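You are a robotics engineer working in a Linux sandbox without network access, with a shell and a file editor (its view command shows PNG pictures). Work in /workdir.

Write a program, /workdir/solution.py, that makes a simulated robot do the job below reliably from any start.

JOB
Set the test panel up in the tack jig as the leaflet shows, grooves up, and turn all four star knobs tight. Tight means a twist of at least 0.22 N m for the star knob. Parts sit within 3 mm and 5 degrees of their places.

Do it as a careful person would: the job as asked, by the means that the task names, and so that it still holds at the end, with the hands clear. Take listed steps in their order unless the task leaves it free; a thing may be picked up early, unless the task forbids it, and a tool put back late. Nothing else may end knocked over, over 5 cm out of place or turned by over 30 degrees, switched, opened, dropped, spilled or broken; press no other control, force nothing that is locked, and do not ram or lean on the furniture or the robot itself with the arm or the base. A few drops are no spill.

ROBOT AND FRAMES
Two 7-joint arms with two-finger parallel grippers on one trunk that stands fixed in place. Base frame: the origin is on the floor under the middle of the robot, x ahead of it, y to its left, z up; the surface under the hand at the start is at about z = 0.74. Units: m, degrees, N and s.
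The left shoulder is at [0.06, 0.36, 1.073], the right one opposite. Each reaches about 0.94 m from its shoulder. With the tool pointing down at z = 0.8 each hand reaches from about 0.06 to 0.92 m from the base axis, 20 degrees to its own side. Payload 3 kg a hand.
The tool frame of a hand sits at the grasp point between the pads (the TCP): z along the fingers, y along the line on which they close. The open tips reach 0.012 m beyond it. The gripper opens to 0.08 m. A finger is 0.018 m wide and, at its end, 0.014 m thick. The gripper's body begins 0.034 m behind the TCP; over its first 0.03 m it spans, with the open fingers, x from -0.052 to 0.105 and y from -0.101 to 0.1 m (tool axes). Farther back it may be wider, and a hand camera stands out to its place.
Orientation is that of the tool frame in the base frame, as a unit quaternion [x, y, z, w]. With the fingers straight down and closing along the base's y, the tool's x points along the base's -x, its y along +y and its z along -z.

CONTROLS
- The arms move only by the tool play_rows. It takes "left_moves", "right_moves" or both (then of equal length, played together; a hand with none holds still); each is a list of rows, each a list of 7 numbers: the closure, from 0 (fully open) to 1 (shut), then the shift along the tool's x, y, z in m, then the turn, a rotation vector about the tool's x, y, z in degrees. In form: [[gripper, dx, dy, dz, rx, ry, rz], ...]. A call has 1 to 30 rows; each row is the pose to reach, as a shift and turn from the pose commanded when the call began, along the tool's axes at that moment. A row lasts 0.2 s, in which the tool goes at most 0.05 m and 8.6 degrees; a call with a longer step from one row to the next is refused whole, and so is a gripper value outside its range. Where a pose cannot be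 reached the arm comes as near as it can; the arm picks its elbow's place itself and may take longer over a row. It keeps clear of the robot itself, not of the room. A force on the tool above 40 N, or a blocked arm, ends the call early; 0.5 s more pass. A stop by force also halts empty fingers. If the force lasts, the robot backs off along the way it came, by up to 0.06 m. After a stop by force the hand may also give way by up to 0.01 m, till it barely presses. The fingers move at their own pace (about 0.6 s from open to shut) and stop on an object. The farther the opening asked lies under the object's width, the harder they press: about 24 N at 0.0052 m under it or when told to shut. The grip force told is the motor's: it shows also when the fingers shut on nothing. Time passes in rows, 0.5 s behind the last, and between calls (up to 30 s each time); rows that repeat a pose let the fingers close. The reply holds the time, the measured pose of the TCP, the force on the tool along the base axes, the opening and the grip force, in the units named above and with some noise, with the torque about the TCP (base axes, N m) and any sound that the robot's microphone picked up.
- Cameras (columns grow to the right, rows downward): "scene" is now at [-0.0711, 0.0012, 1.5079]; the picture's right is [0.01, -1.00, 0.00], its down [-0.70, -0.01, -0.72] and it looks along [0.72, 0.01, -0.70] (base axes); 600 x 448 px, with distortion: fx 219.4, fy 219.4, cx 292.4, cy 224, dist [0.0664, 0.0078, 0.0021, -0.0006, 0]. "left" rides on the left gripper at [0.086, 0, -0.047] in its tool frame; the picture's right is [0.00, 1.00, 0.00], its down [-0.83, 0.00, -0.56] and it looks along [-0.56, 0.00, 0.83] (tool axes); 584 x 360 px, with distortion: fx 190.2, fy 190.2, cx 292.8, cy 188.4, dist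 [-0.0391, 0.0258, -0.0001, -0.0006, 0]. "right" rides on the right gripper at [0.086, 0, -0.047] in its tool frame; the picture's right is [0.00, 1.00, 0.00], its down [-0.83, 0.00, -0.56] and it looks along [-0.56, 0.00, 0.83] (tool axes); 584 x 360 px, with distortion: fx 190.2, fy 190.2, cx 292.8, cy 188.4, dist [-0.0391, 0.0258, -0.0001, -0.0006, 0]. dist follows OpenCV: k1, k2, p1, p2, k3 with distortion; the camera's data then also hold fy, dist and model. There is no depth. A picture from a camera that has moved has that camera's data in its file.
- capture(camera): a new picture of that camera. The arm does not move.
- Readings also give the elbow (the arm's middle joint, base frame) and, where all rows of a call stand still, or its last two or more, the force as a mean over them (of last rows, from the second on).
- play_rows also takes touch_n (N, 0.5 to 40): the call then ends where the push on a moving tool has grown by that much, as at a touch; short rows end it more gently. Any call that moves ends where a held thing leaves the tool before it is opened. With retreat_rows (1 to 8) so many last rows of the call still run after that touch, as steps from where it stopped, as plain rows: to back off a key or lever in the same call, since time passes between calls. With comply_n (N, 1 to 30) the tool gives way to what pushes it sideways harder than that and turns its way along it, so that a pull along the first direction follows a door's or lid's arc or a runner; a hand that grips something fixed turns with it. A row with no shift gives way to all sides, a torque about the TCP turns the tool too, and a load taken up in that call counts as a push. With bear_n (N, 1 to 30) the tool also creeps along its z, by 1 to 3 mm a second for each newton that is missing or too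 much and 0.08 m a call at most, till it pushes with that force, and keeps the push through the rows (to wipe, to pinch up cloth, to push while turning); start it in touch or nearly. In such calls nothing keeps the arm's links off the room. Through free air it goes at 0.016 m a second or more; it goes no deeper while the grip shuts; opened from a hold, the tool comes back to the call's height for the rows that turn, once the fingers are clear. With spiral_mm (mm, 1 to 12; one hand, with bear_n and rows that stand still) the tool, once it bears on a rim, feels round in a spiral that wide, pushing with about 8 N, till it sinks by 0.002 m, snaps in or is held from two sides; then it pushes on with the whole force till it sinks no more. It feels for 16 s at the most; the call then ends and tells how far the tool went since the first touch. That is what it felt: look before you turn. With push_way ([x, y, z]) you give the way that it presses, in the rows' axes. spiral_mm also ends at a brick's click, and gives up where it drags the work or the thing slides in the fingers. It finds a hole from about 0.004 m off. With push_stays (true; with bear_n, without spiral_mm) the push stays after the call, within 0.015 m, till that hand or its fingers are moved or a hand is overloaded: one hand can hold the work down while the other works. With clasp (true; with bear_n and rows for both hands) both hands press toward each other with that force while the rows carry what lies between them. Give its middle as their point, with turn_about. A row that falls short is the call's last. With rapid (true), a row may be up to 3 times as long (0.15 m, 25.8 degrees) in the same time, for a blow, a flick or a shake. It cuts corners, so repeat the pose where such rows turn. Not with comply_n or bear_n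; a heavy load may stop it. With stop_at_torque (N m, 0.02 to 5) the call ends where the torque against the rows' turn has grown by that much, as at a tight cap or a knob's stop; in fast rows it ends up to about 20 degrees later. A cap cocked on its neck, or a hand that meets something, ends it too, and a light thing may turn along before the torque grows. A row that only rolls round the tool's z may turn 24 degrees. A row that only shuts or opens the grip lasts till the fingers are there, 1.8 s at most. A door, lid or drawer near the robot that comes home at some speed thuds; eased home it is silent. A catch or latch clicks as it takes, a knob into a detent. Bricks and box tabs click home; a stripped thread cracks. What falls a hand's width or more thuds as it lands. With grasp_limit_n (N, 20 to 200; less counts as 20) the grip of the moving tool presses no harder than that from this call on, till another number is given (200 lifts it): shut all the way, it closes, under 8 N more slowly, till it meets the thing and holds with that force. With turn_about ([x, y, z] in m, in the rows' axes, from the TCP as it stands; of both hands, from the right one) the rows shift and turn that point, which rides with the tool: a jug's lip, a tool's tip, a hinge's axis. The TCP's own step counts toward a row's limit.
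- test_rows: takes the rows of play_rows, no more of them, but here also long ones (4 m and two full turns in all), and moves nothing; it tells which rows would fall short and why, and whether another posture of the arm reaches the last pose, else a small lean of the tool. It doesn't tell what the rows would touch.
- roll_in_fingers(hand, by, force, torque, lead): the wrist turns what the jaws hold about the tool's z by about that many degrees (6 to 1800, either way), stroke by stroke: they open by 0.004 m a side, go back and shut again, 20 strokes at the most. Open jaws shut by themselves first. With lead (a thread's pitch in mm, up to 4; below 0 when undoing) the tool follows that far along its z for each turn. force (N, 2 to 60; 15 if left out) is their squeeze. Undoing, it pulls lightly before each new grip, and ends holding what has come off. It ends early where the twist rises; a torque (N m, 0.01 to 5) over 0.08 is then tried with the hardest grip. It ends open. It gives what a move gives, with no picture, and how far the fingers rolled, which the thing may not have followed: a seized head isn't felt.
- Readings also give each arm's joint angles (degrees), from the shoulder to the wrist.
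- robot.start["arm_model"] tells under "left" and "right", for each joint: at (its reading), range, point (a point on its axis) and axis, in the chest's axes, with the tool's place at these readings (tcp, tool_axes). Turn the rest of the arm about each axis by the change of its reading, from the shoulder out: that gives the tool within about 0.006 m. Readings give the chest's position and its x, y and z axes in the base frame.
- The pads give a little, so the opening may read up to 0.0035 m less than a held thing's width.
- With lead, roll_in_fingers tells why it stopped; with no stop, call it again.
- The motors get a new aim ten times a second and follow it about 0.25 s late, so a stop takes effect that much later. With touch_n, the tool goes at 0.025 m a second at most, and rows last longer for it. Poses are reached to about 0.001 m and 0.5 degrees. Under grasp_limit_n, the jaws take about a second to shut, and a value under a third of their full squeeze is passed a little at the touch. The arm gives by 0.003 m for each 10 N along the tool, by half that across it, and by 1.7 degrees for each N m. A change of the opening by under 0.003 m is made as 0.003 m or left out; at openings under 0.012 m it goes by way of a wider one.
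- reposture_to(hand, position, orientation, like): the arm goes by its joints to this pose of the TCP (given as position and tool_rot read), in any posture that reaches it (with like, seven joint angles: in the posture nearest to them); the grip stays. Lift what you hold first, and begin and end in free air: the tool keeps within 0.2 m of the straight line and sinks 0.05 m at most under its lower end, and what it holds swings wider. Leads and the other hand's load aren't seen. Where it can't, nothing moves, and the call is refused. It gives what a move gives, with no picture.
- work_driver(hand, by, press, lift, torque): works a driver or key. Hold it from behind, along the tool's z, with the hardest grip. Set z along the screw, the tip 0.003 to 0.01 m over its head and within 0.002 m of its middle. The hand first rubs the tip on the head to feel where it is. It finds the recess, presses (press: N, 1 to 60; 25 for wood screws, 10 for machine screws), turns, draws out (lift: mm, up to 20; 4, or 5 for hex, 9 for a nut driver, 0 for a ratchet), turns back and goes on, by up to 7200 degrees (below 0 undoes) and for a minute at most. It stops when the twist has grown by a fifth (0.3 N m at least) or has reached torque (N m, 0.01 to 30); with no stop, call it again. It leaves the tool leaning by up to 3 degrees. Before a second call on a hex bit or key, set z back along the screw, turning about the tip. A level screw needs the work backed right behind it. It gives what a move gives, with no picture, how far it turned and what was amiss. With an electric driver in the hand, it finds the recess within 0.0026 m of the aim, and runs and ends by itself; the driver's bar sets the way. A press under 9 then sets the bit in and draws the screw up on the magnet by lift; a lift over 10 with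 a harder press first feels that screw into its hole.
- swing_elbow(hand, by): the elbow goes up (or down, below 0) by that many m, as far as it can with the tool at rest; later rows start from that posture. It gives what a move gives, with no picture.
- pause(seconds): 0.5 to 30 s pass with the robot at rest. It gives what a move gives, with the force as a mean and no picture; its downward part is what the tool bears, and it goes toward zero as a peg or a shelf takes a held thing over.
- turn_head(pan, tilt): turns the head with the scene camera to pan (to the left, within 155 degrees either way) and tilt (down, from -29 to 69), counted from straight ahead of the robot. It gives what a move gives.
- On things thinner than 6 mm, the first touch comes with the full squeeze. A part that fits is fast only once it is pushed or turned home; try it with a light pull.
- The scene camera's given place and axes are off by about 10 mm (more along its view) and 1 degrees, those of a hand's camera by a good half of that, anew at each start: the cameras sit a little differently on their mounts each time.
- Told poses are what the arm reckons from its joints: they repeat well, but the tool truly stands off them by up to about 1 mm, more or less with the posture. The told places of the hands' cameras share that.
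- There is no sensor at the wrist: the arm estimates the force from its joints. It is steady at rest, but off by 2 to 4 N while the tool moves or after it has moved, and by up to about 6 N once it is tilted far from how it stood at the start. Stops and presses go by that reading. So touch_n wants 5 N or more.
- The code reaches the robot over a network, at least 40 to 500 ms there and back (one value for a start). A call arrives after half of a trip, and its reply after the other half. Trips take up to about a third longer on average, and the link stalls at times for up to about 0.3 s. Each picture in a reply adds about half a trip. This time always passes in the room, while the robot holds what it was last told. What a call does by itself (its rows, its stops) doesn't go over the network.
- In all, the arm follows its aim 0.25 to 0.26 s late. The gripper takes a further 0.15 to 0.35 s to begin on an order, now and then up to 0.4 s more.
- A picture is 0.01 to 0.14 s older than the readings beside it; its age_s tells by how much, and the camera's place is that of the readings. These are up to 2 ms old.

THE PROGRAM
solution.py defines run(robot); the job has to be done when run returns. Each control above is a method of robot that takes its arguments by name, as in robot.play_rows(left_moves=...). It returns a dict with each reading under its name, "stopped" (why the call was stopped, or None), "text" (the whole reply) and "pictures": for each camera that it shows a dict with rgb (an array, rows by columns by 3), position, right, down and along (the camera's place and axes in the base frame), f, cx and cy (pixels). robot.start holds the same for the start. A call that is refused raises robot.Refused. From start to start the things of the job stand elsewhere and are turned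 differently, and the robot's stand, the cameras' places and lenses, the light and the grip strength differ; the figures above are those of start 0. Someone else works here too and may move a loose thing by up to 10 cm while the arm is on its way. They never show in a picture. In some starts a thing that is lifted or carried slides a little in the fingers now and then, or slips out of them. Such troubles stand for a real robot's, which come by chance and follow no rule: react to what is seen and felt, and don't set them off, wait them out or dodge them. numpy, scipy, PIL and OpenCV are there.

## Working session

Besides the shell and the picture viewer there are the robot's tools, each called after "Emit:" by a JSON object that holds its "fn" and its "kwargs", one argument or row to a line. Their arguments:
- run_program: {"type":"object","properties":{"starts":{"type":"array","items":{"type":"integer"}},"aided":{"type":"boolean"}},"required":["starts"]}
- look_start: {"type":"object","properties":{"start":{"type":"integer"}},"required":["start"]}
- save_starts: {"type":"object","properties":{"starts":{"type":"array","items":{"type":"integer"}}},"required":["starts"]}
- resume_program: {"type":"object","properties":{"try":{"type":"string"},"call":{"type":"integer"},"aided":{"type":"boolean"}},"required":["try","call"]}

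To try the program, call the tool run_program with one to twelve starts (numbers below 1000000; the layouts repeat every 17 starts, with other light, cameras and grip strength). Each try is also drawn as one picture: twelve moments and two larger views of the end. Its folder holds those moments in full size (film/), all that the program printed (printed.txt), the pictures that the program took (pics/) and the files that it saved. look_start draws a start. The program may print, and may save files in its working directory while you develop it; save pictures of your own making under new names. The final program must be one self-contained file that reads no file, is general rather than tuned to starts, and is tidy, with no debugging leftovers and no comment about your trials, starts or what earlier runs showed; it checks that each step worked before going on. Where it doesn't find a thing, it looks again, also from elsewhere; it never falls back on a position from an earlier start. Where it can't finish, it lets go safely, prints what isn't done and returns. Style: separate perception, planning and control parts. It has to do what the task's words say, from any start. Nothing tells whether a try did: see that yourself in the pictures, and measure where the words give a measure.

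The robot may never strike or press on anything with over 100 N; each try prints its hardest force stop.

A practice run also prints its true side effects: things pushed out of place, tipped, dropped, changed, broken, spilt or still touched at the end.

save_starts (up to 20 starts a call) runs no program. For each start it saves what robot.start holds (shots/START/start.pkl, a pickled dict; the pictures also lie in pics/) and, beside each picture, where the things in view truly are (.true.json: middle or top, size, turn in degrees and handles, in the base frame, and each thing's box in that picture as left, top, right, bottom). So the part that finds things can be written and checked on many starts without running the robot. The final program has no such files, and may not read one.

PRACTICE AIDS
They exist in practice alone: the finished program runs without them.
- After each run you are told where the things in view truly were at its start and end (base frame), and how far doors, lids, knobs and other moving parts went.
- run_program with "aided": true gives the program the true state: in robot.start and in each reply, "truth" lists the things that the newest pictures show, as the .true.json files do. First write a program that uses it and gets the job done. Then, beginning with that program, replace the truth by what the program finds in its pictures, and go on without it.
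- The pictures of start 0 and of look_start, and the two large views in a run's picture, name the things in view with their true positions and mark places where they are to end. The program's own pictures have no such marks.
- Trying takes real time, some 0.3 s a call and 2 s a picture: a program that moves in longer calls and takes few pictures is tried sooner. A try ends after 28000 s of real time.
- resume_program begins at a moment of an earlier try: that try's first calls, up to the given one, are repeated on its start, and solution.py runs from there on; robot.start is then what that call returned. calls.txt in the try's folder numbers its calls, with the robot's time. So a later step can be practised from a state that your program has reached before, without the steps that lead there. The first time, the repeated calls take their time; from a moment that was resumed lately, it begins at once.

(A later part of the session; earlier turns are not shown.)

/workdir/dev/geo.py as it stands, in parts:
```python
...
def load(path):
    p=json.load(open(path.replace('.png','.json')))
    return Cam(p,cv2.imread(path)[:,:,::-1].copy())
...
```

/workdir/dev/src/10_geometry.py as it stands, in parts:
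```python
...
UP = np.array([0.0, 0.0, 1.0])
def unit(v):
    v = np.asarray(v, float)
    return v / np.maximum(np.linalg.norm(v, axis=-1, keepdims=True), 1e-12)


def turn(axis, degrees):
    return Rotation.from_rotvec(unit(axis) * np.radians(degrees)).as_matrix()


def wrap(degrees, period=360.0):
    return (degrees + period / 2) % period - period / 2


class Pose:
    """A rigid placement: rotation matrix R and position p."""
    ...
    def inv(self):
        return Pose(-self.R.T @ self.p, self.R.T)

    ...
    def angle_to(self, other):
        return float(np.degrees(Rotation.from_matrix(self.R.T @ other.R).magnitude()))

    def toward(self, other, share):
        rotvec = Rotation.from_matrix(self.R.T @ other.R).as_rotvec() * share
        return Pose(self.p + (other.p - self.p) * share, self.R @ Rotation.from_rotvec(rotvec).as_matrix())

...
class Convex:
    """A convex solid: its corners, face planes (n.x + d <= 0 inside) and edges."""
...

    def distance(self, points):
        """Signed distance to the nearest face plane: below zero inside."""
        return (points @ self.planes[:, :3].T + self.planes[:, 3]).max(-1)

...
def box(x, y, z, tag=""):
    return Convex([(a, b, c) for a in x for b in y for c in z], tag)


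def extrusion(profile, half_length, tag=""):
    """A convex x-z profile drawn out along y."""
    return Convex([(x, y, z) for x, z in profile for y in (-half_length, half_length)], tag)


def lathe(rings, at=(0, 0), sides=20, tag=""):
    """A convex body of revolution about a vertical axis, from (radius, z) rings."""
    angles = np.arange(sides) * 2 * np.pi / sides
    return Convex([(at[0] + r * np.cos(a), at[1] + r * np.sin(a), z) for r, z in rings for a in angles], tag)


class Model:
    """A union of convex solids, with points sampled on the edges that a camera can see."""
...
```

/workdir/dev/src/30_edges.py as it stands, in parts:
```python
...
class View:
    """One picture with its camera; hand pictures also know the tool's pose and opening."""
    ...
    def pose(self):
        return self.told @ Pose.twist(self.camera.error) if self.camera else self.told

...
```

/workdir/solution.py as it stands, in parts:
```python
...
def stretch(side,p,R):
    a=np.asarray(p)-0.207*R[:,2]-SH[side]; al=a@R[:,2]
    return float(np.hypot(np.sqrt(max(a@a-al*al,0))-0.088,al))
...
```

```bash
cd /workdir; cat runs/005_start0/exp.txt
```

```text
stretch 0.6511294472452817 [14.2, 45.7, 14.7, 76.9, -12.2, 59.1, -59.0]
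arrive [-0.4  0.3 -0.5] [0.16 0.32 0.16] [-0.2, 0.0, 0.2] [-0.01, -0.05, -0.17] 3.2
pause [-0.4  0.4  0. ] [-0.    0.16  0.16] [0.7, 0.0, -0.5] [-0.03, 0.1, -0.18] 4.3
pause [-0.4  0.4  0. ] [-0.    0.16  0.16] [0.8, -0.4, -0.7] [0.01, 0.11, -0.18] 5.4
pause [-0.4  0.4  0. ] [-0.    0.16  0.16] [0.8, -0.2, -0.8] [0.0, 0.11, -0.18] 6.5
pause [-0.4  0.4  0. ] [-0.    0.16  0.16] [0.8, -0.2, -0.5] [-0.01, 0.11, -0.18] 7.5
zero [-0.4  0.4  0. ] [-0.    0.16  0.16] [0.8, -0.1, -0.6] [-0.01, 0.11, -0.19] 8.3
zero [-0.4  0.4  0. ] [-0.    0.16  0.16] [0.9, -0.2, -0.6] [-0.01, 0.12, -0.18] 9.1
[0.3, 0, 0] [0.6 0.5 0.1] [-0.    0.16  0.16] [0.1, -1.0, 0.1] [0.07, 0.02, -0.19] 9.9
[0.3, 0, 0] [0.6 0.6 0. ] [-0.    0.16  0.16] [0.3, -0.9, 0.3] [0.08, 0.03, -0.2] 10.7
[0.3, 0, 0] [0.6 0.6 0. ] [-0.    0.16  0.16] [-0.1, -1.0, 0.2] [0.07, 0.0, -0.19] 11.5
[0.3, 0, 0] [ 1.5 -0.8  0.1] [-0.    0.16  0.16] [-1.2, -0.5, -0.8] [-0.09, -0.05, -0.16] 12.3
[-0.3, 0, 0] [ 1.5 -0.7  0. ] [-0.    0.16  0.16] [-1.2, -0.6, -0.9] [-0.08, -0.06, -0.16] 13.0
[-0.3, 0, 0] [ 0.5 -0.5  0. ] [-0.    0.16  0.16] [-1.0, -0.1, -0.1] [-0.02, -0.08, -0.1] 13.8
[-0.3, 0, 0] [ 0.5 -0.5 -0.1] [-0.    0.16  0.16] [-1.0, -0.1, -0.1] [-0.03, -0.07, -0.09] 14.6
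[-0.3, 0, 0] [ 0.5 -0.5 -0.1] [-0.    0.16  0.16] [-1.1, -0.2, -0.1] [-0.03, -0.09, -0.08] 15.4
[0, 0.3, 0] [0.6 0.7 0. ] [-0.    0.16  0.16] [0.6, -0.9, -0.1] [0.04, 0.08, -0.14] 16.2
[0, 0.3, 0] [0.7 0.6 0.2] [-0.    0.16  0.16] [0.5, -1.1, -0.2] [0.06, 0.07, -0.14] 17.0
[0, 0.3, 0] [0.6 0.6 0.1] [-0.    0.16  0.16] [0.5, -1.2, -0.2] [0.06, 0.08, -0.14] 17.7
[0, -0.3, 0] [0.6 0.6 0.1] [-0.    0.16  0.16] [0.6, -1.3, -0.2] [0.08, 0.09, -0.14] 18.5
[0, -0.3, 0] [0.6 0.6 0.1] [-0.    0.16  0.16] [0.5, -0.8, -0.2] [0.03, 0.07, -0.13] 19.3
[0, -0.3, 0] [0.6 0.6 0.1] [-0.    0.16  0.16] [0.5, -1.0, -0.3] [0.05, 0.07, -0.13] 20.1
down [  0.2   0.  -10.3] [-0.    0.16  0.16] [-0.2, -0.5, 2.1] [0.02, 0.0, -0.08] 21.7
up [-0.2  0.3 -0.2] [-0.    0.16  0.16] [0.1, -0.6, -0.5] [-0.02, 0.08, -0.17] 23.3
down [-0.2  0.3 -9.8] [0.08 0.24 0.16] [0.9, 0.2, 2.3] [-0.03, 0.08, -0.1] 24.9
up [0.  0.2 0. ] [-0.    0.16  0.16] [-0.1, -0.3, -1.6] [-0.07, 0.04, -0.17] 26.5
down touch [ -0.1   0.1 -10.2] [0.08 0.24 0.16] [0.8, -1.3, 3.0] [-0.01, 0.15, 0.02] 27.5
up touch [-0.1  0.5 -0.5] [-0.    0.16  0.16] [0.0, 0.0, -1.1] [-0.05, 0.09, -0.22] 28.6
yaw .2 [-0.1  0.5 -0.5] [-0.    0.16 -0.32] [0.1, 0.0, -1.7] [0.01, 0.15, -0.19] 29.4
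yaw .2 [-0.1  0.4 -0.5] [-0.    0.16 -0.32] [-0.1, 0.0, -1.7] [0.01, 0.12, -0.2] 30.2
yaw .2 [-0.1  0.4 -0.5] [-0.    0.16 -0.32] [0.0, -0.1, -1.9] [0.02, 0.12, -0.2] 30.9
stretch 0.7013476950654582 [18.5, 63.1, -1.8, 50.6, 29.5, 62.0, 94.7]
arrive [-0.1  0.4 -0.6] [-0.32  0.47 -0.11] [-0.5, -0.1, -0.7] [-0.04, -0.05, -0.2] 37.7
pause [-0.1  0.4 -0.3] [-0.32  0.44 -0.26] [-0.8, -0.1, -0.9] [-0.04, -0.08, -0.18] 38.8
pause [-0.1  0.4 -0.4] [-0.32  0.44 -0.26] [-0.6, 0.0, -0.7] [-0.05, -0.05, -0.18] 39.9
pause [-0.1  0.4 -0.4] [-0.32  0.44 -0.26] [-0.7, -0.3, -0.8] [-0.04, -0.05, -0.18] 41.0
pause [-0.1  0.4 -0.4] [-0.32  0.44 -0.26] [-0.6, -0.2, -0.9] [-0.04, -0.05, -0.19] 42.1
zero [-0.1  0.4 -0.4] [-0.32  0.44 -0.26] [-0.6, -0.3, -0.9] [-0.04, -0.04, -0.2] 42.9
zero [-0.1  0.4 -0.4] [-0.32  0.44 -0.26] [-0.7, -0.2, -0.8] [-0.04, -0.06, -0.18] 43.7
[0.3, 0, 0] [-0.1  0.4 -0.4] [-0.32  0.44 -0.26] [-0.7, -0.1, -0.8] [-0.05, -0.07, -0.18] 44.5
[0.3, 0, 0] [-0.1  0.4 -0.4] [-0.32  0.44 -0.26] [-0.7, -0.1, -0.8] [-0.04, -0.06, -0.18] 45.3
[0.3, 0, 0] [ 0.9  0.5 -0.5] [-0.32  0.44 -0.26] [-0.8, -0.2, -0.4] [-0.03, -0.01, -0.16] 46.1
[0.3, 0, 0] [ 0.9  0.3 -0.7] [-0.32  0.44 -0.26] [-0.7, -0.4, -0.6] [-0.01, -0.01, -0.17] 46.8
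[-0.3, 0, 0] [ 0.9  0.3 -0.7] [-0.32  0.44 -0.26] [-0.6, -0.3, -0.5] [-0.02, 0.02, -0.17] 47.6
[-0.3, 0, 0] [ 0.9  0.3 -0.7] [-0.32  0.44 -0.26] [-0.7, -0.2, -0.4] [-0.01, 0.0, -0.17] 48.4
[-0.3, 0, 0] [ 0.   0.3 -0.6] [-0.32  0.44 -0.26] [0.2, -0.7, -1.1] [-0.08, 0.02, -0.14] 49.2
[-0.3, 0, 0] [ 0.   0.4 -0.8] [-0.32  0.44 -0.26] [0.1, -0.8, -1.4] [-0.1, 0.01, -0.13] 50.0
[0, 0.3, 0] [ 0.   0.4 -0.8] [-0.32  0.44 -0.26] [0.1, -1.0, -1.4] [-0.07, 0.01, -0.13] 50.8
[0, 0.3, 0] [ 0.   0.4 -0.8] [-0.32  0.44 -0.26] [0.1, -0.9, -1.2] [-0.07, 0.0, -0.12] 51.6
[0, 0.3, 0] [ 0.   1.3 -0.7] [-0.32  0.44 -0.26] [-0.2, -1.6, -1.4] [0.05, -0.05, -0.1] 52.4
[0, -0.3, 0] [ 0.   1.3 -0.8] [-0.32  0.44 -0.26] [-0.2, -1.3, -1.2] [0.04, -0.04, -0.11] 53.1
[0, -0.3, 0] [-0.3  0.2 -0.7] [-0.32  0.44 -0.26] [0.2, -1.1, 0.2] [0.09, 0.04, -0.14] 53.9
[0, -0.3, 0] [-0.2  0.3 -0.6] [-0.32  0.44 -0.26] [0.3, -1.2, 0.2] [0.1, 0.04, -0.14] 54.7
down [ -0.1   0.2 -10.5] [-0.32  0.44 -0.26] [0.4, -0.6, 2.0] [0.15, 0.12, -0.26] 56.3
up [-0.2  0.  -0.9] [-0.32  0.44 -0.26] [0.8, -0.9, -1.5] [0.12, 0.08, -0.37] 57.9
down [ -0.1   0.  -11. ] [-0.32  0.44 -0.26] [-0.3, -0.7, 0.2] [-0.01, 0.01, -0.15] 59.5
up [-0.5 -0.2 -1.2] [-0.32  0.44 -0.26] [0.3, -0.7, -1.2] [-0.03, -0.03, -0.21] 61.1
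down touch [  0.1  -0.3 -10.2] [-0.32  0.44 -0.26] [-0.9, -1.4, 1.7] [0.06, -0.05, -0.1] 62.1
up touch [-0.4 -0.1 -0.9] [-0.32  0.44 -0.26] [-0.5, -0.8, -1.4] [0.01, -0.02, -0.26] 63.1
yaw .2 [-0.4 -0.1 -0.7] [-0.32  0.44 -0.26] [-0.8, -0.9, -1.7] [0.0, -0.05, -0.25] 63.9
yaw .2 [-0.4 -0.1 -0.8] [-0.32  0.44 -0.26] [-0.8, -1.0, -1.8] [0.01, -0.05, -0.25] 64.6
yaw .2 [-0.3  0.  -0.9] [-0.24 -0.06 -0.65] [-0.2, -0.2, -1.3] [-0.03, -0.05, -0.22] 65.4
```

```bash
cd /workdir
cd dev; cat > hdr.py <<'E'
import itertools
from dataclasses import dataclass, field
from functools import cached_property, lru_cache

import cv2
import numpy as np
from scipy.spatial import ConvexHull
from scipy.spatial.transform import Rotation
E
python3 - <<'E'
s=open('src/10_geometry.py').read()
s=s.replace('''    def distance(self, points):
        return np.min([s.distance(points) for s in self.solids], axis=0)
''','''    @cached_property
    def skin(self):
        """Points and outward normals spread over the outer faces."""
        rows = []
        for solid in self.solids:
            for plane in solid.planes:
                normal = plane[:3]
                a = unit(np.cross(normal, UP if abs(normal[2]) < 0.9 else (0, 1, 0)))
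                axes = np.array([a, np.cross(normal, a)])
                flat = solid.corners[np.abs(solid.corners @ normal + plane[3]) < 1e-7] @ axes.T
                low, size = flat.min(0), np.ptp(flat, axis=0)
                steps = [low[k] + size[k] * (np.arange(n) + 0.5) / n for k, n in enumerate(np.ceil(size / 0.004))]
                points = np.stack(np.meshgrid(*steps), -1).reshape(-1, 2) @ axes - normal * plane[3]
                points = points[(solid.distance(points) < 1e-7) & (self.distance(points + 1e-4 * normal) > 0)]
                rows.append(np.hstack([points, np.tile(normal, (len(points), 1))]))
        rows = np.vstack(rows)
        return rows[:, :3], rows[:, 3:]

    @cached_property
    def cloud(self):
        return np.vstack([self.skin[0], self.corners, self.points[self.sharp]])

    def distance(self, points):
        return np.min([s.distance(points) for s in self.solids], axis=0)
''')
open('src/10_geometry.py','w').write(s)
E
cat > src/20_models.py <<'E'
# ======================================================================
# What the things are like
# ======================================================================
# The jig's frame lies in the middle of the plate's top, x across the planks and y along them.
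# A part's frame lies in the middle of its foot, with the axes it has in the jig.

MM = 0.001
SIGNS = (-1, 1)
PLATE_THICKNESS = 0.020
STUD_X, STUD_Y, STUD_TOP = 0.0615, 0.100, 0.075
HOLE_X, HOLE_Y = 0.0845, 0.050


def mm(*values):
    return np.array(values, float) * MM


def jig_model():
    solids = [box(mm(-110, 110), mm(-140, 140), (-PLATE_THICKNESS, 0), "plate")]
    holes = []
    for a in SIGNS:
        solids.append(box(a * mm(58, 70), mm(-75, 75), mm(0, 15), "rail"))
        solids.append(box(mm(-40.5, 40.5), a * mm(111.5, 116.5), mm(0, 5), "frame"))
        solids.append(box(mm(-40.5, 40.5), a * mm(75.5, 80.5), mm(0, 5), "frame"))
        solids.append(box(mm(-8.5, 8.5), a * mm(80.5, 111.5), mm(0, 5), "frame"))
        for b in SIGNS:
            solids.append(box(b * mm(35.5, 40.5), a * mm(80.5, 111.5), mm(0, 5), "frame"))
            solids.append(box(b * mm(36.5, 40.5), a * mm(50, 75.5), mm(0, 5), "frame"))
            solids.append(box(b * mm(13.5, 17.5), a * mm(50, 75.5), mm(0, 5), "frame"))
            stud = [(0.004, 0), (0.004, STUD_TOP - MM), (0.003, STUD_TOP)]
            solids.append(lathe(stud, (b * STUD_X, a * STUD_Y), 12, "stud"))
            holes.append((b * HOLE_X, a * HOLE_Y, 0, 0.008, 1))
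    return Model(solids, holes)


def backing_model():
    shoulders = [extrusion(mm((s * 9, 13), (s * 9, 15), (s * 3, 15), (s * 2, 13)), 0.075) for s in SIGNS]
    return Model([box(mm(-9, 9), mm(-75, 75), mm(0, 13))] + shoulders)


def tab_model():
    halves = [extrusion(mm((0, 0), (s * 13, 0), (s * 13, 37), (s * 2.5, 37), (0, 34.5)), 0.015) for s in SIGNS]
    return Model(halves, spacing=0.002)


def middle_model():
    deck = mm((-22, 11), (22, 11), (22, 20), (20, 22), (-20, 22), (-22, 20))
    return Model([box(mm(-27, 27), mm(-80, 80), mm(0, 11)), extrusion(deck, 0.080)])


def sill_model():
    deck = mm((-25, 11), (25, 11), (25, 22), (-23, 22), (-25, 20))
    return Model([box(mm(-20, 25), mm(-80, 80), mm(0, 11)), extrusion(deck, 0.080),
                  box(mm(3, 25), mm(-80, 80), mm(22, 38))])


def pin_model():
    return Model([lathe(mm((6.5, 0), (7.5, 1), (7.5, 16))), lathe(mm((11, 16), (11, 48.8), (8.8, 51)))], spacing=0.002)


def clamp_model():
    holes = [(0, s * STUD_Y, z, 0.0047, facing) for s in SIGNS for z, facing in ((0.012, 1), (0, -1))]
    return Model([box(mm(-11, 11), mm(-115, 115), mm(0, 12))], holes)


def knob_model():
    lobe = mm((0, 0), (12.6, -7.25), (18.6, -3.0), (20, -1.2), (20, 1.2), (18.6, 3.0), (12.6, 7.25))
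    corners = np.array([(x * k, y * k, z) for x, y in lobe for k, z in ((1, 0.012), (1, 0.0248), (0.94, 0.026))])
    lobes = [Convex(corners @ turn(UP, angle).T) for angle in range(0, 360, 60)]
    return Model(lobes + [lathe(mm((9, 0), (9, 12)), tag="hub")], spacing=0.002)


def rack_model():
    return Model([box(mm(-20, 20), mm(-100, 100), mm(0, 20))])


@lru_cache(maxsize=None)
def gripper_model(opening):
    """The hand in its tool frame, at this opening."""
    half = opening / 2
    solids = [Convex([mm(s * x, t * 103, z) for s in SIGNS for t in SIGNS for x, z in ((20, -34), (30, -100))], "body"),
              box(mm(-53, -28), mm(-16, 16), mm(-80, -44), "body"),
              Convex([mm(x, t * 15, z) for t in SIGNS for x, z in ((74, -57), (94, -46), (108, -66), (88, -80))], "camera")]
    for s in SIGNS:
        solids.append(box(mm(-9, 9), (s * half, s * (half + 0.0145)), mm(-7, 12), "finger"))
        shank = ((5, -5), (14.5, -5), (27, -22), (27, -34), (8, -34))
        solids.append(Convex([(x, s * (half + y * MM), z * MM) for x in mm(-10.5, 10.5) for y, z in shank], "finger"))
    return Model(solids, spacing=0.004)


@dataclass(eq=False)
class Kind:
    """A sort of part: its shape and colour, and the turn about its z that leaves it looking the same."""
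    name: str
    model: Model
    colour: str
    period: float

    @cached_property
    def height(self):
        return self.model.corners[:, 2].max()

    @cached_property
    def middle(self):
        return np.array([0, 0, self.height / 2])

    @cached_property
    def is_long(self):
        return self.model.corners[:, 1].max() > 0.05

    @cached_property
    def symmetries(self):
        return [Pose.flat(0, 0, 0, angle) for angle in np.arange(0, 360, self.period)]


JIG = jig_model()
BACKING = Kind("backing bar", backing_model(), "copper", 180)
TAB = Kind("run-off tab", tab_model(), "metal", 180)
MIDDLE = Kind("middle plank", middle_model(), "metal", 180)
SILL = Kind("sill plank", sill_model(), "metal", 360)
PIN = Kind("stop pin", pin_model(), "metal", 18)
CLAMP = Kind("clamp bar", clamp_model(), "blue", 180)
KNOB = Kind("star knob", knob_model(), "black", 60)
RACK = Kind("pin rack", rack_model(), "yellow", 180)
PINS_IN_RACK = [Pose(mm(0, y, 4)) for y in (-78, -26, 26, 78)]
E
sed -i 's/^def mm(\*values):/def mm(*values):/' src/20_models.py
cat > src/60_arm.py <<'E'
# ======================================================================
# Control: one arm
# ======================================================================

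class Arm:
    """Plays tool paths, given as poses in the base frame, and keeps the latest readings."""

    def __init__(self, robot, side, reach):
        self.robot, self.side, self.reach = robot, side, reach
        self.read(robot.start)
        self.aim = self.pose
        self.closure = 1 - min(self.opening / MAX_OPENING, 1.0)
        self.camera = None

    def read(self, reply):
        self.reply = reply
        self.pose = reading_pose(reply, self.side)
        self.force = np.array(reply[self.side + "_force"], float)
        self.torque = np.array(reply[self.side + "_torque"], float)
        self.opening = float(reply[self.side + "_opening"])
        self.stopped = reply.get("stopped")

    def look(self):
        picture = self.robot.capture(camera=self.side)["pictures"][self.side]
        return View(picture, self.camera, self.opening)

    def play(self, poses, free=True, **options):
        """Go through the poses, one to a row; tells whether all rows ran."""
        poses = list(poses)
        while poses:
            count = 1
            while count < min(len(poses), 30) and self.aim.angle_to(poses[count]) < 150:
                count += 1
            back = self.aim.inv()
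            steps = [back @ pose for pose in poses[:count]]
            rows = [[self.closure, *step.p.tolist(), *Rotation.from_matrix(step.R).as_rotvec(degrees=True).tolist()]
                    for step in steps]
            self.read(self.robot.play_rows(**{self.side + "_moves": rows}, **options))
            self.aim, poses = poses[count - 1], poses[count:]
            astray = np.linalg.norm(self.aim.p - self.pose.p) > (0.003 if free else 0.012)
            if self.stopped or astray or self.aim.angle_to(self.pose) > 4:
                self.aim = self.pose
                return False
            if free:
                self.aim = self.aim.toward(self.pose, 0.3)
        return True

    def move(self, *goals, step=0.04, rest=1, **options):
        """Go to each goal in turn along straight lines, and rest at the last."""
        poses, start = [], self.aim
        for goal in goals:
            poses += self.reach.between(start, goal, step)
            start = goal
        return self.play(poses + [start] * rest, **options)

    def set_opening(self, opening, **options):
        self.closure = float(np.clip(1 - opening / MAX_OPENING, 0, 1))
        return self.play([self.aim] * 2, **options)
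E
cat > src/50_reach.py <<'E'
# ======================================================================
# Planning: what an arm can reach
# ======================================================================

MAX_OPENING = 0.08
POINTING_DOWN = np.diag([-1.0, 1.0, -1.0])


def reading_pose(reply, side):
    return Pose(reply[side + "_position"], Rotation.from_quat(reply[side + "_tool_rot"]).as_matrix())


def hand_pose(position, yaw=0.0, lean=0.0):
    """The tool pointing down, turned about the vertical, then leant about its closing line toward its camera."""
    return Pose(position, turn(UP, yaw) @ turn((0, 1, 0), -lean) @ POINTING_DOWN)


class Reach:
    """The limits of one arm: how far its wrist gets from its shoulder, and how far its hand turns."""

    ARM_LENGTH = 0.7194
    WRIST_BEHIND_TOOL, WRIST_OFF_AXIS = 0.207, 0.088
    ROLL_RANGE = (-200.0, 116.0)

    def __init__(self, start, side):
        self.shoulder = np.array(start["chest position"]) + start["arm_model"][side]["point"][0]
        self.sign = 1 if side == "left" else -1

    def spare(self, pose):
        """Metres by which the arm is short of its full stretch."""
        axis = pose.R[:, 2]
        offset = pose.p - self.WRIST_BEHIND_TOOL * axis - self.shoulder
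        along = offset @ axis
        across = np.sqrt(max(offset @ offset - along ** 2, 0)) - self.WRIST_OFF_AXIS
        return self.ARM_LENGTH - float(np.hypot(along, across))

    def split(self, pose):
        """The tool's orientation as a swing away from straight down and a yaw within the wrist's range."""
        axis = np.cross(-UP, pose.R[:, 2])
        swing = unit(axis) * np.arctan2(np.linalg.norm(axis), -pose.R[2, 2])
        yaw = Pose(R=Rotation.from_rotvec(-swing).as_matrix() @ pose.R @ POINTING_DOWN).yaw
        centre = self.sign * np.mean(self.ROLL_RANGE) + self.bearing(pose)
        return swing, centre + wrap(yaw - centre)

    def bearing(self, pose):
        offset = pose.p - self.shoulder
        return float(np.degrees(np.arctan2(offset[1], offset[0])))

    def roll(self, pose):
        """About what the last joint reads at this pose."""
        return self.sign * (self.split(pose)[1] - self.bearing(pose))

    def allows(self, pose, spare=0.006):
        return self.spare(pose) > spare and self.ROLL_RANGE[0] < self.roll(pose) < self.ROLL_RANGE[1]

    def between(self, start, goal, step=0.04):
        """Poses along the straight line, easing in and out, with the hand turning the way its wrist allows."""
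        (swing_a, yaw_a), (swing_b, yaw_b) = self.split(start), self.split(goal)
        angle = abs(yaw_b - yaw_a) + np.degrees(np.linalg.norm(swing_b - swing_a))
        length = max(np.linalg.norm(goal.p - start.p) / step, angle / 7.5)
        count = int(np.ceil(length)) + 2 if length > 1 else 1
        pace = np.minimum(np.minimum(np.arange(1, count + 1), np.arange(count, 0, -1)) / 3, 1) if count > 1 else np.ones(1)
        return [Pose(start.p + (goal.p - start.p) * t,
                     Rotation.from_rotvec(swing_a + (swing_b - swing_a) * t).as_matrix()
                     @ turn(UP, yaw_a + (yaw_b - yaw_a) * t) @ POINTING_DOWN)
                for t in np.cumsum(pace) / pace.sum()]
E
cat > build.py <<'E'
import sys,glob,os
here=os.path.dirname(os.path.abspath(__file__))
parts=[open(here+'/doc.py').read().rstrip()+'\n\n' if os.path.exists(here+'/doc.py') else '',open(here+'/hdr.py').read().rstrip()]
s=parts[0]+parts[1]
for f in sorted(glob.glob(here+'/src/*.py'))+sys.argv[1:]: s+='\n\n\n'+open(f).read().strip()
open('/workdir/solution.py','w').write(s+'\n')
compile(s,'solution.py','exec')
E
cat > x_collect.py <<'E'
def run(robot):
    import pickle
    arms={s:Arm(robot,s,Reach(robot.start,s)) for s in('left','right')}
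    log=[]
    def shot(A,pose,tag):
        ok=A.move(pose,rest=2)
        c=robot.capture(camera=A.side)
        if not ok: print('short',tag,A.side,A.pose.p,A.reply[A.side+'_joint angles'])
        log.append((tag,A.side,A.opening,c['pictures'][A.side],c.get('truth')))
    for s,A in arms.items():
        g=A.reach.sign
        shot(A,hand_pose((0.62,g*0.27,1.02),0,-15),'survey')
    c=robot.capture(camera='scene'); log.append(('scene','scene',0,c['pictures']['scene'],c.get('truth')))
    J=np.array([0.755,0.05,0.76])
    for s,A in arms.items():
        g=A.reach.sign
        for d,yaw,lean in [((-0.03,0,0.13),0,0),((-0.07,0,0.125),0,20),((-0.02,0.03,0.135),-90,0),((-0.04,0.05,0.14),-180,0)]:
            shot(A,hand_pose(J+np.array(d)*(1,g,1),g*yaw,lean),'jig')
        shot(A,hand_pose((0.78,g*0.36,0.93),-g*90,-5),'parts')
        shot(A,hand_pose((0.80,g*0.30,0.93),0,0),'parts')
        shot(A,hand_pose((0.64,g*0.30,0.93),0,-15),'parts')
        A.move(hand_pose((0.45,g*0.40,1.0)))
    st={k:v for k,v in robot.start.items()}
    pickle.dump((st,log),open('log.pkl','wb'))
E
python3 - <<'E'
import time;t=time.time()
from lib import *
print(time.time()-t,[len(k.model.points) for k in (BACKING,TAB,MIDDLE,SILL,PIN,CLAMP,KNOB)],[len(k.model.cloud) for k in (BACKING,TAB,MIDDLE,SILL,PIN,CLAMP,KNOB)],len(JIG.cloud),time.time()-t)
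st=pickle.load(open('../shots/0/start.pkl','rb'))
r=Reach(st,'left')
for y in (-179,-200,90,0): p=hand_pose((0.74,0.03,.9),y,10); print(r.split(p),r.roll(p),r.spare(p))
ps=r.between(hand_pose((0.5,0,1)),hand_pose((0.7,0,1),-190,20)); print(len(ps),max(a.angle_to(b) for a,b in zip(ps,ps[1:])))
E
python3 build.py x_collect.py
```

```text
1.8007676601409912 [348, 210, 522, 483, 600, 412, 470] [1256, 678, 2292, 2587, 573, 1500, 862] 13418 1.9306838512420654
(array([-0.00304602,  0.17450634,  0.        ]), np.float64(-179.0)) -153.09622025957904 0.017059384713984715
(array([ 0.05969378,  0.1640073 , -0.        ]), np.float64(-199.99999999999997)) -174.096220259579 0.01319153885911617
(array([ 1.74532925e-01, -3.87540944e-17,  0.00000000e+00]), np.float64(89.99999999999997)) 115.90377974042093 0.034048906919566524
(array([ 0.        , -0.17453293,  0.        ]), np.float64(0.0)) 25.903779740420955 0.08265326011019947
30 6.823160993843465
```

Emit:
{"fn": "run_program", "kwargs": {
  "starts": [1,2,6,7,9,13],
  "aided": true
}}

```text
start 1: the program ran to its end; ended at 72 s after 35 calls; force stops 0; side effects: none; picture: runs/006_start1/film.png
truly, at the start (base frame, m): stop pin middle [0.735, -0.222, 0.77], turned -81.0 degrees; stop pin middle [0.744, -0.273, 0.77], turned -81.0 degrees; stop pin middle [0.752, -0.324, 0.77], turned -81.0 degrees; stop pin middle [0.76, -0.376, 0.77], turned -81.0 degrees; backing bar middle [0.585, 0.33, 0.747], turned -96.0 degrees; sill plank middle [0.907, 0.375, 0.759], turned -103.0 degrees; clamp bar middle [0.832, -0.289, 0.746], turned -92.0 degrees; backing bar middle [0.633, 0.34, 0.747], turned -90.0 degrees; sill plank middle [0.691, 0.313, 0.759], turned 95.0 degrees; clamp bar middle [0.901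, -0.299, 0.746], turned -80.0 degrees; middle plank middle [0.768, 0.3, 0.751], turned -88.0 degrees; run-off tab middle [0.605, -0.125, 0.758], turned -100.0 degrees; run-off tab middle [0.573, -0.201, 0.758], turned -106.0 degrees; run-off tab middle [0.623, -0.238, 0.758], turned -77.0 degrees; run-off tab middle [0.595, -0.362, 0.758], turned -97.0 degrees; star knob middle [0.572, -0.071, 0.753], turned 9.0 degrees
truly, at the end (base frame, m): stop pin middle [0.735, -0.222, 0.77], turned -81.0 degrees; stop pin middle [0.744, -0.273, 0.77], turned -81.0 degrees; stop pin middle [0.752, -0.324, 0.77], turned -81.0 degrees; stop pin middle [0.76, -0.376, 0.77], turned -81.0 degrees; backing bar middle [0.585, 0.33, 0.747], turned -96.0 degrees; sill plank middle [0.907, 0.375, 0.759], turned -103.0 degrees; clamp bar middle [0.832, -0.289, 0.746], turned -92.0 degrees; backing bar middle [0.633, 0.34, 0.747], turned -90.0 degrees; sill plank middle [0.691, 0.313, 0.759], turned 95.0 degrees; clamp bar middle [0.901, -0.299, 0.746], turned -80.0 degrees; middle plank middle [0.768, 0.3, 0.751], turned -88.0 degrees; run-off tab middle [0.605, -0.125, 0.758], turned -100.0 degrees; run-off tab middle [0.573, -0.201, 0.758], turned -106.0 degrees; run-off tab middle [0.623, -0.238, 0.758], turned -77.0 degrees; run-off tab middle [0.595, -0.362, 0.758], turned -97.0 degrees; star knob middle [0.572, -0.071, 0.753], turned 9.0 degrees

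start 2: the program ran to its end; ended at 65 s after 35 calls; force stops 0; side effects: none; picture: runs/006_start2/film.png
truly, at the start (base frame, m): stop pin middle [0.765, -0.187, 0.77], turned -85.0 degrees; stop pin middle [0.77, -0.239, 0.77], turned -85.0 degrees; stop pin middle [0.774, -0.291, 0.77], turned -85.0 degrees; stop pin middle [0.778, -0.343, 0.77], turned -85.0 degrees; backing bar middle [0.583, 0.382, 0.747], turned -85.0 degrees; sill plank middle [0.931, 0.276, 0.759], turned -90.0 degrees; clamp bar middle [0.833, -0.241, 0.746], turned -91.0 degrees; backing bar middle [0.636, 0.269, 0.747], turned -100.0 degrees; sill plank middle [0.712, 0.32, 0.759], turned 92.0 degrees; clamp bar middle [0.881, -0.284, 0.746], turned -92.0 degrees; middle plank middle [0.82, 0.334, 0.751], turned -114.0 degrees; run-off tab middle [0.594, -0.13, 0.758], turned -102.0 degrees; run-off tab middle [0.575, -0.226, 0.758], turned -82.0 degrees; run-off tab middle [0.605, -0.298, 0.758], turned -101.0 degrees; run-off tab middle [0.735, -0.427, 0.758], turned -99.0 degrees; star knob middle [0.593, -0.054, 0.753], turned -26.0 degrees
truly, at the end (base frame, m): stop pin middle [0.765, -0.187, 0.77], turned -85.0 degrees; stop pin middle [0.77, -0.239, 0.77], turned -85.0 degrees; stop pin middle [0.774, -0.291, 0.77], turned -85.0 degrees; stop pin middle [0.778, -0.343, 0.77], turned -85.0 degrees; backing bar middle [0.583, 0.382, 0.747], turned -85.0 degrees; sill plank middle [0.931, 0.276, 0.759], turned -90.0 degrees; clamp bar middle [0.833, -0.241, 0.746], turned -91.0 degrees; backing bar middle [0.636, 0.269, 0.747], turned -100.0 degrees; sill plank middle [0.712, 0.32, 0.759], turned 92.0 degrees; clamp bar middle [0.881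, -0.284, 0.746], turned -92.0 degrees; middle plank middle [0.82, 0.334, 0.751], turned -114.0 degrees; run-off tab middle [0.594, -0.13, 0.758], turned -102.0 degrees; run-off tab middle [0.575, -0.226, 0.758], turned -82.0 degrees; run-off tab middle [0.605, -0.298, 0.758], turned -101.0 degrees; run-off tab middle [0.735, -0.427, 0.758], turned -99.0 degrees; star knob middle [0.593, -0.054, 0.753], turned -26.0 degrees

start 6: the program ran to its end; ended at 59 s after 35 calls; force stops 0; side effects: none; picture: runs/006_start6/film.png
truly, at the start (base frame, m): stop pin middle [0.73, -0.201, 0.77], turned -89.0 degrees; stop pin middle [0.731, -0.253, 0.77], turned -89.0 degrees; stop pin middle [0.732, -0.305, 0.77], turned -89.0 degrees; stop pin middle [0.732, -0.357, 0.77], turned -89.0 degrees; backing bar middle [0.578, 0.357, 0.747], turned -99.0 degrees; sill plank middle [0.894, 0.337, 0.759], turned -87.0 degrees; clamp bar middle [0.813, -0.282, 0.746], turned -86.0 degrees; backing bar middle [0.643, 0.375, 0.747], turned -95.0 degrees; sill plank middle [0.7, 0.336, 0.759], turned 89.0 degrees; clamp bar middle [0.917, -0.218, 0.746], turned -76.0 degrees; middle plank middle [0.801, 0.37, 0.751], turned -105.0 degrees; run-off tab middle [0.575, -0.058, 0.758], turned -93.0 degrees; run-off tab middle [0.736, -0.144, 0.758], turned -86.0 degrees; run-off tab middle [0.591, -0.203, 0.758], turned -97.0 degrees; run-off tab middle [0.578, -0.382, 0.758], turned -103.0 degrees; star knob middle [0.593, -0.114, 0.753], turned -5.0 degrees
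truly, at the end (base frame, m): stop pin middle [0.73, -0.201, 0.77], turned -89.0 degrees; stop pin middle [0.731, -0.253, 0.77], turned -89.0 degrees; stop pin middle [0.732, -0.305, 0.77], turned -89.0 degrees; stop pin middle [0.732, -0.357, 0.77], turned -89.0 degrees; backing bar middle [0.578, 0.357, 0.747], turned -99.0 degrees; sill plank middle [0.894, 0.337, 0.759], turned -87.0 degrees; clamp bar middle [0.813, -0.282, 0.746], turned -86.0 degrees; backing bar middle [0.643, 0.375, 0.747], turned -95.0 degrees; sill plank middle [0.7, 0.336, 0.759], turned 89.0 degrees; clamp bar middle [0.917, -0.218, 0.746], turned -76.0 degrees; middle plank middle [0.801, 0.37, 0.751], turned -105.0 degrees; run-off tab middle [0.575, -0.058, 0.758], turned -93.0 degrees; run-off tab middle [0.736, -0.144, 0.758], turned -86.0 degrees; run-off tab middle [0.591, -0.203, 0.758], turned -97.0 degrees; run-off tab middle [0.578, -0.382, 0.758], turned -103.0 degrees; star knob middle [0.593, -0.114, 0.753], turned -5.0 degrees

start 7: the program ran to its end; ended at 58 s after 35 calls; force stops 0; side effects: none; picture: runs/006_start7/film.png
truly, at the start (base frame, m): stop pin middle [0.743, -0.161, 0.77], turned -85.0 degrees; stop pin middle [0.748, -0.213, 0.77], turned -85.0 degrees; stop pin middle [0.753, -0.265, 0.77], turned -85.0 degrees; stop pin middle [0.758, -0.317, 0.77], turned -85.0 degrees; backing bar middle [0.586, 0.31, 0.747], turned -96.0 degrees; sill plank middle [0.921, 0.27, 0.759], turned -86.0 degrees; clamp bar middle [0.829, -0.267, 0.746], turned -91.0 degrees; backing bar middle [0.642, 0.316, 0.747], turned -95.0 degrees; sill plank middle [0.711, 0.339, 0.759], turned 86.0 degrees; clamp bar middle [0.89, -0.145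, 0.746], turned -95.0 degrees; middle plank middle [0.806, 0.362, 0.751], turned -99.0 degrees; run-off tab middle [0.576, -0.145, 0.758], turned -114.0 degrees; run-off tab middle [0.624, -0.218, 0.758], turned -95.0 degrees; run-off tab middle [0.577, -0.278, 0.758], turned -55.0 degrees; run-off tab middle [0.583, -0.375, 0.758], turned -87.0 degrees; star knob middle [0.594, -0.047, 0.753], turned -28.0 degrees
truly, at the end (base frame, m): stop pin middle [0.743, -0.161, 0.77], turned -85.0 degrees; stop pin middle [0.748, -0.213, 0.77], turned -85.0 degrees; stop pin middle [0.753, -0.265, 0.77], turned -85.0 degrees; stop pin middle [0.758, -0.317, 0.77], turned -85.0 degrees; backing bar middle [0.586, 0.31, 0.747], turned -96.0 degrees; sill plank middle [0.921, 0.27, 0.759], turned -86.0 degrees; clamp bar middle [0.829, -0.267, 0.746], turned -91.0 degrees; backing bar middle [0.642, 0.316, 0.747], turned -95.0 degrees; sill plank middle [0.711, 0.339, 0.759], turned 86.0 degrees; clamp bar middle [0.89, -0.145, 0.746], turned -95.0 degrees; middle plank middle [0.806, 0.362, 0.751], turned -99.0 degrees; run-off tab middle [0.576, -0.145, 0.758], turned -114.0 degrees; run-off tab middle [0.624, -0.218, 0.758], turned -95.0 degrees; run-off tab middle [0.577, -0.278, 0.758], turned -55.0 degrees; run-off tab middle [0.583, -0.375, 0.758], turned -87.0 degrees; star knob middle [0.594, -0.047, 0.753], turned -28.0 degrees

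start 9: the program ran to its end; ended at 59 s after 35 calls; force stops 0; side effects: none; picture: runs/006_start9/film.png
truly, at the start (base frame, m): stop pin middle [0.739, -0.194, 0.77], turned -81.0 degrees; stop pin middle [0.747, -0.245, 0.77], turned -81.0 degrees; stop pin middle [0.754, -0.297, 0.77], turned -81.0 degrees; stop pin middle [0.762, -0.348, 0.77], turned -81.0 degrees; backing bar middle [0.557, 0.351, 0.747], turned -89.0 degrees; sill plank middle [0.898, 0.295, 0.759], turned -104.0 degrees; clamp bar middle [0.835, -0.262, 0.746], turned -90.0 degrees; backing bar middle [0.612, 0.297, 0.747], turned -91.0 degrees; sill plank middle [0.702, 0.368, 0.759], turned 97.0 degrees; clamp bar middle [0.912, -0.148, 0.746], turned -100.0 degrees; middle plank middle [0.794, 0.308, 0.751], turned -89.0 degrees; run-off tab middle [0.617, -0.15, 0.758], turned -93.0 degrees; run-off tab middle [0.567, -0.173, 0.758], turned -72.0 degrees; run-off tab middle [0.574, -0.286, 0.758], turned -62.0 degrees; run-off tab middle [0.607, -0.4, 0.758], turned -68.0 degrees; star knob middle [0.678, -0.166, 0.753], turned 6.0 degrees
truly, at the end (base frame, m): stop pin middle [0.739, -0.194, 0.77], turned -81.0 degrees; stop pin middle [0.747, -0.245, 0.77], turned -81.0 degrees; stop pin middle [0.754, -0.297, 0.77], turned -81.0 degrees; stop pin middle [0.762, -0.348, 0.77], turned -81.0 degrees; backing bar middle [0.557, 0.351, 0.747], turned -89.0 degrees; sill plank middle [0.898, 0.295, 0.759], turned -104.0 degrees; clamp bar middle [0.835, -0.262, 0.746], turned -90.0 degrees; backing bar middle [0.612, 0.297, 0.747], turned -91.0 degrees; sill plank middle [0.702, 0.368, 0.759], turned 97.0 degrees; clamp bar middle [0.912,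 -0.148, 0.746], turned -100.0 degrees; middle plank middle [0.794, 0.308, 0.751], turned -89.0 degrees; run-off tab middle [0.617, -0.15, 0.758], turned -93.0 degrees; run-off tab middle [0.567, -0.173, 0.758], turned -72.0 degrees; run-off tab middle [0.574, -0.286, 0.758], turned -62.0 degrees; run-off tab middle [0.607, -0.4, 0.758], turned -68.0 degrees; star knob middle [0.678, -0.166, 0.753], turned 6.0 degrees

start 13: the program ran to its end; ended at 61 s after 35 calls; force stops 0; side effects: none; picture: runs/006_start13/film.png
truly, at the start (base frame, m): stop pin middle [0.762, -0.15, 0.77], turned -84.0 degrees; stop pin middle [0.768, -0.202, 0.77], turned -84.0 degrees; stop pin middle [0.774, -0.254, 0.77], turned -84.0 degrees; stop pin middle [0.779, -0.305, 0.77], turned -84.0 degrees; backing bar middle [0.576, 0.34, 0.747], turned -80.0 degrees; sill plank middle [0.91, 0.35, 0.759], turned -76.0 degrees; clamp bar middle [0.839, -0.258, 0.746], turned -90.0 degrees; backing bar middle [0.632, 0.362, 0.747], turned -83.0 degrees; sill plank middle [0.714, 0.371, 0.759], turned 92.0 degrees; clamp bar middle [0.91, -0.289, 0.746], turned -98.0 degrees; middle plank middle [0.802, 0.318, 0.751], turned -87.0 degrees; run-off tab middle [0.594, -0.106, 0.758], turned -115.0 degrees; run-off tab middle [0.589, -0.21, 0.758], turned -66.0 degrees; run-off tab middle [0.563, -0.307, 0.758], turned -81.0 degrees; run-off tab middle [0.62, -0.413, 0.758], turned -63.0 degrees; star knob middle [0.607, -0.037, 0.753], turned 2.0 degrees
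truly, at the end (base frame, m): stop pin middle [0.762, -0.15, 0.77], turned -84.0 degrees; stop pin middle [0.768, -0.202, 0.77], turned -84.0 degrees; stop pin middle [0.774, -0.254, 0.77], turned -84.0 degrees; stop pin middle [0.779, -0.305, 0.77], turned -84.0 degrees; backing bar middle [0.576, 0.34, 0.747], turned -80.0 degrees; sill plank middle [0.91, 0.35, 0.759], turned -76.0 degrees; clamp bar middle [0.839, -0.258, 0.746], turned -90.0 degrees; backing bar middle [0.632, 0.362, 0.747], turned -83.0 degrees; sill plank middle [0.714, 0.371, 0.759], turned 92.0 degrees; clamp bar middle [0.91, -0.289, 0.746], turned -98.0 degrees; middle plank middle [0.802, 0.318, 0.751], turned -87.0 degrees; run-off tab middle [0.594, -0.106, 0.758], turned -115.0 degrees; run-off tab middle [0.589, -0.21, 0.758], turned -66.0 degrees; run-off tab middle [0.563, -0.307, 0.758], turned -81.0 degrees; run-off tab middle [0.62, -0.413, 0.758], turned -63.0 degrees; star knob middle [0.607, -0.037, 0.753], turned 2.0 degrees
```

```bash
cd /workdir; ls runs
```

```text
002_start0
003_start0
004_start0
005_start0
006_start1
006_start13
006_start2
006_start6
006_start7
006_start9
```

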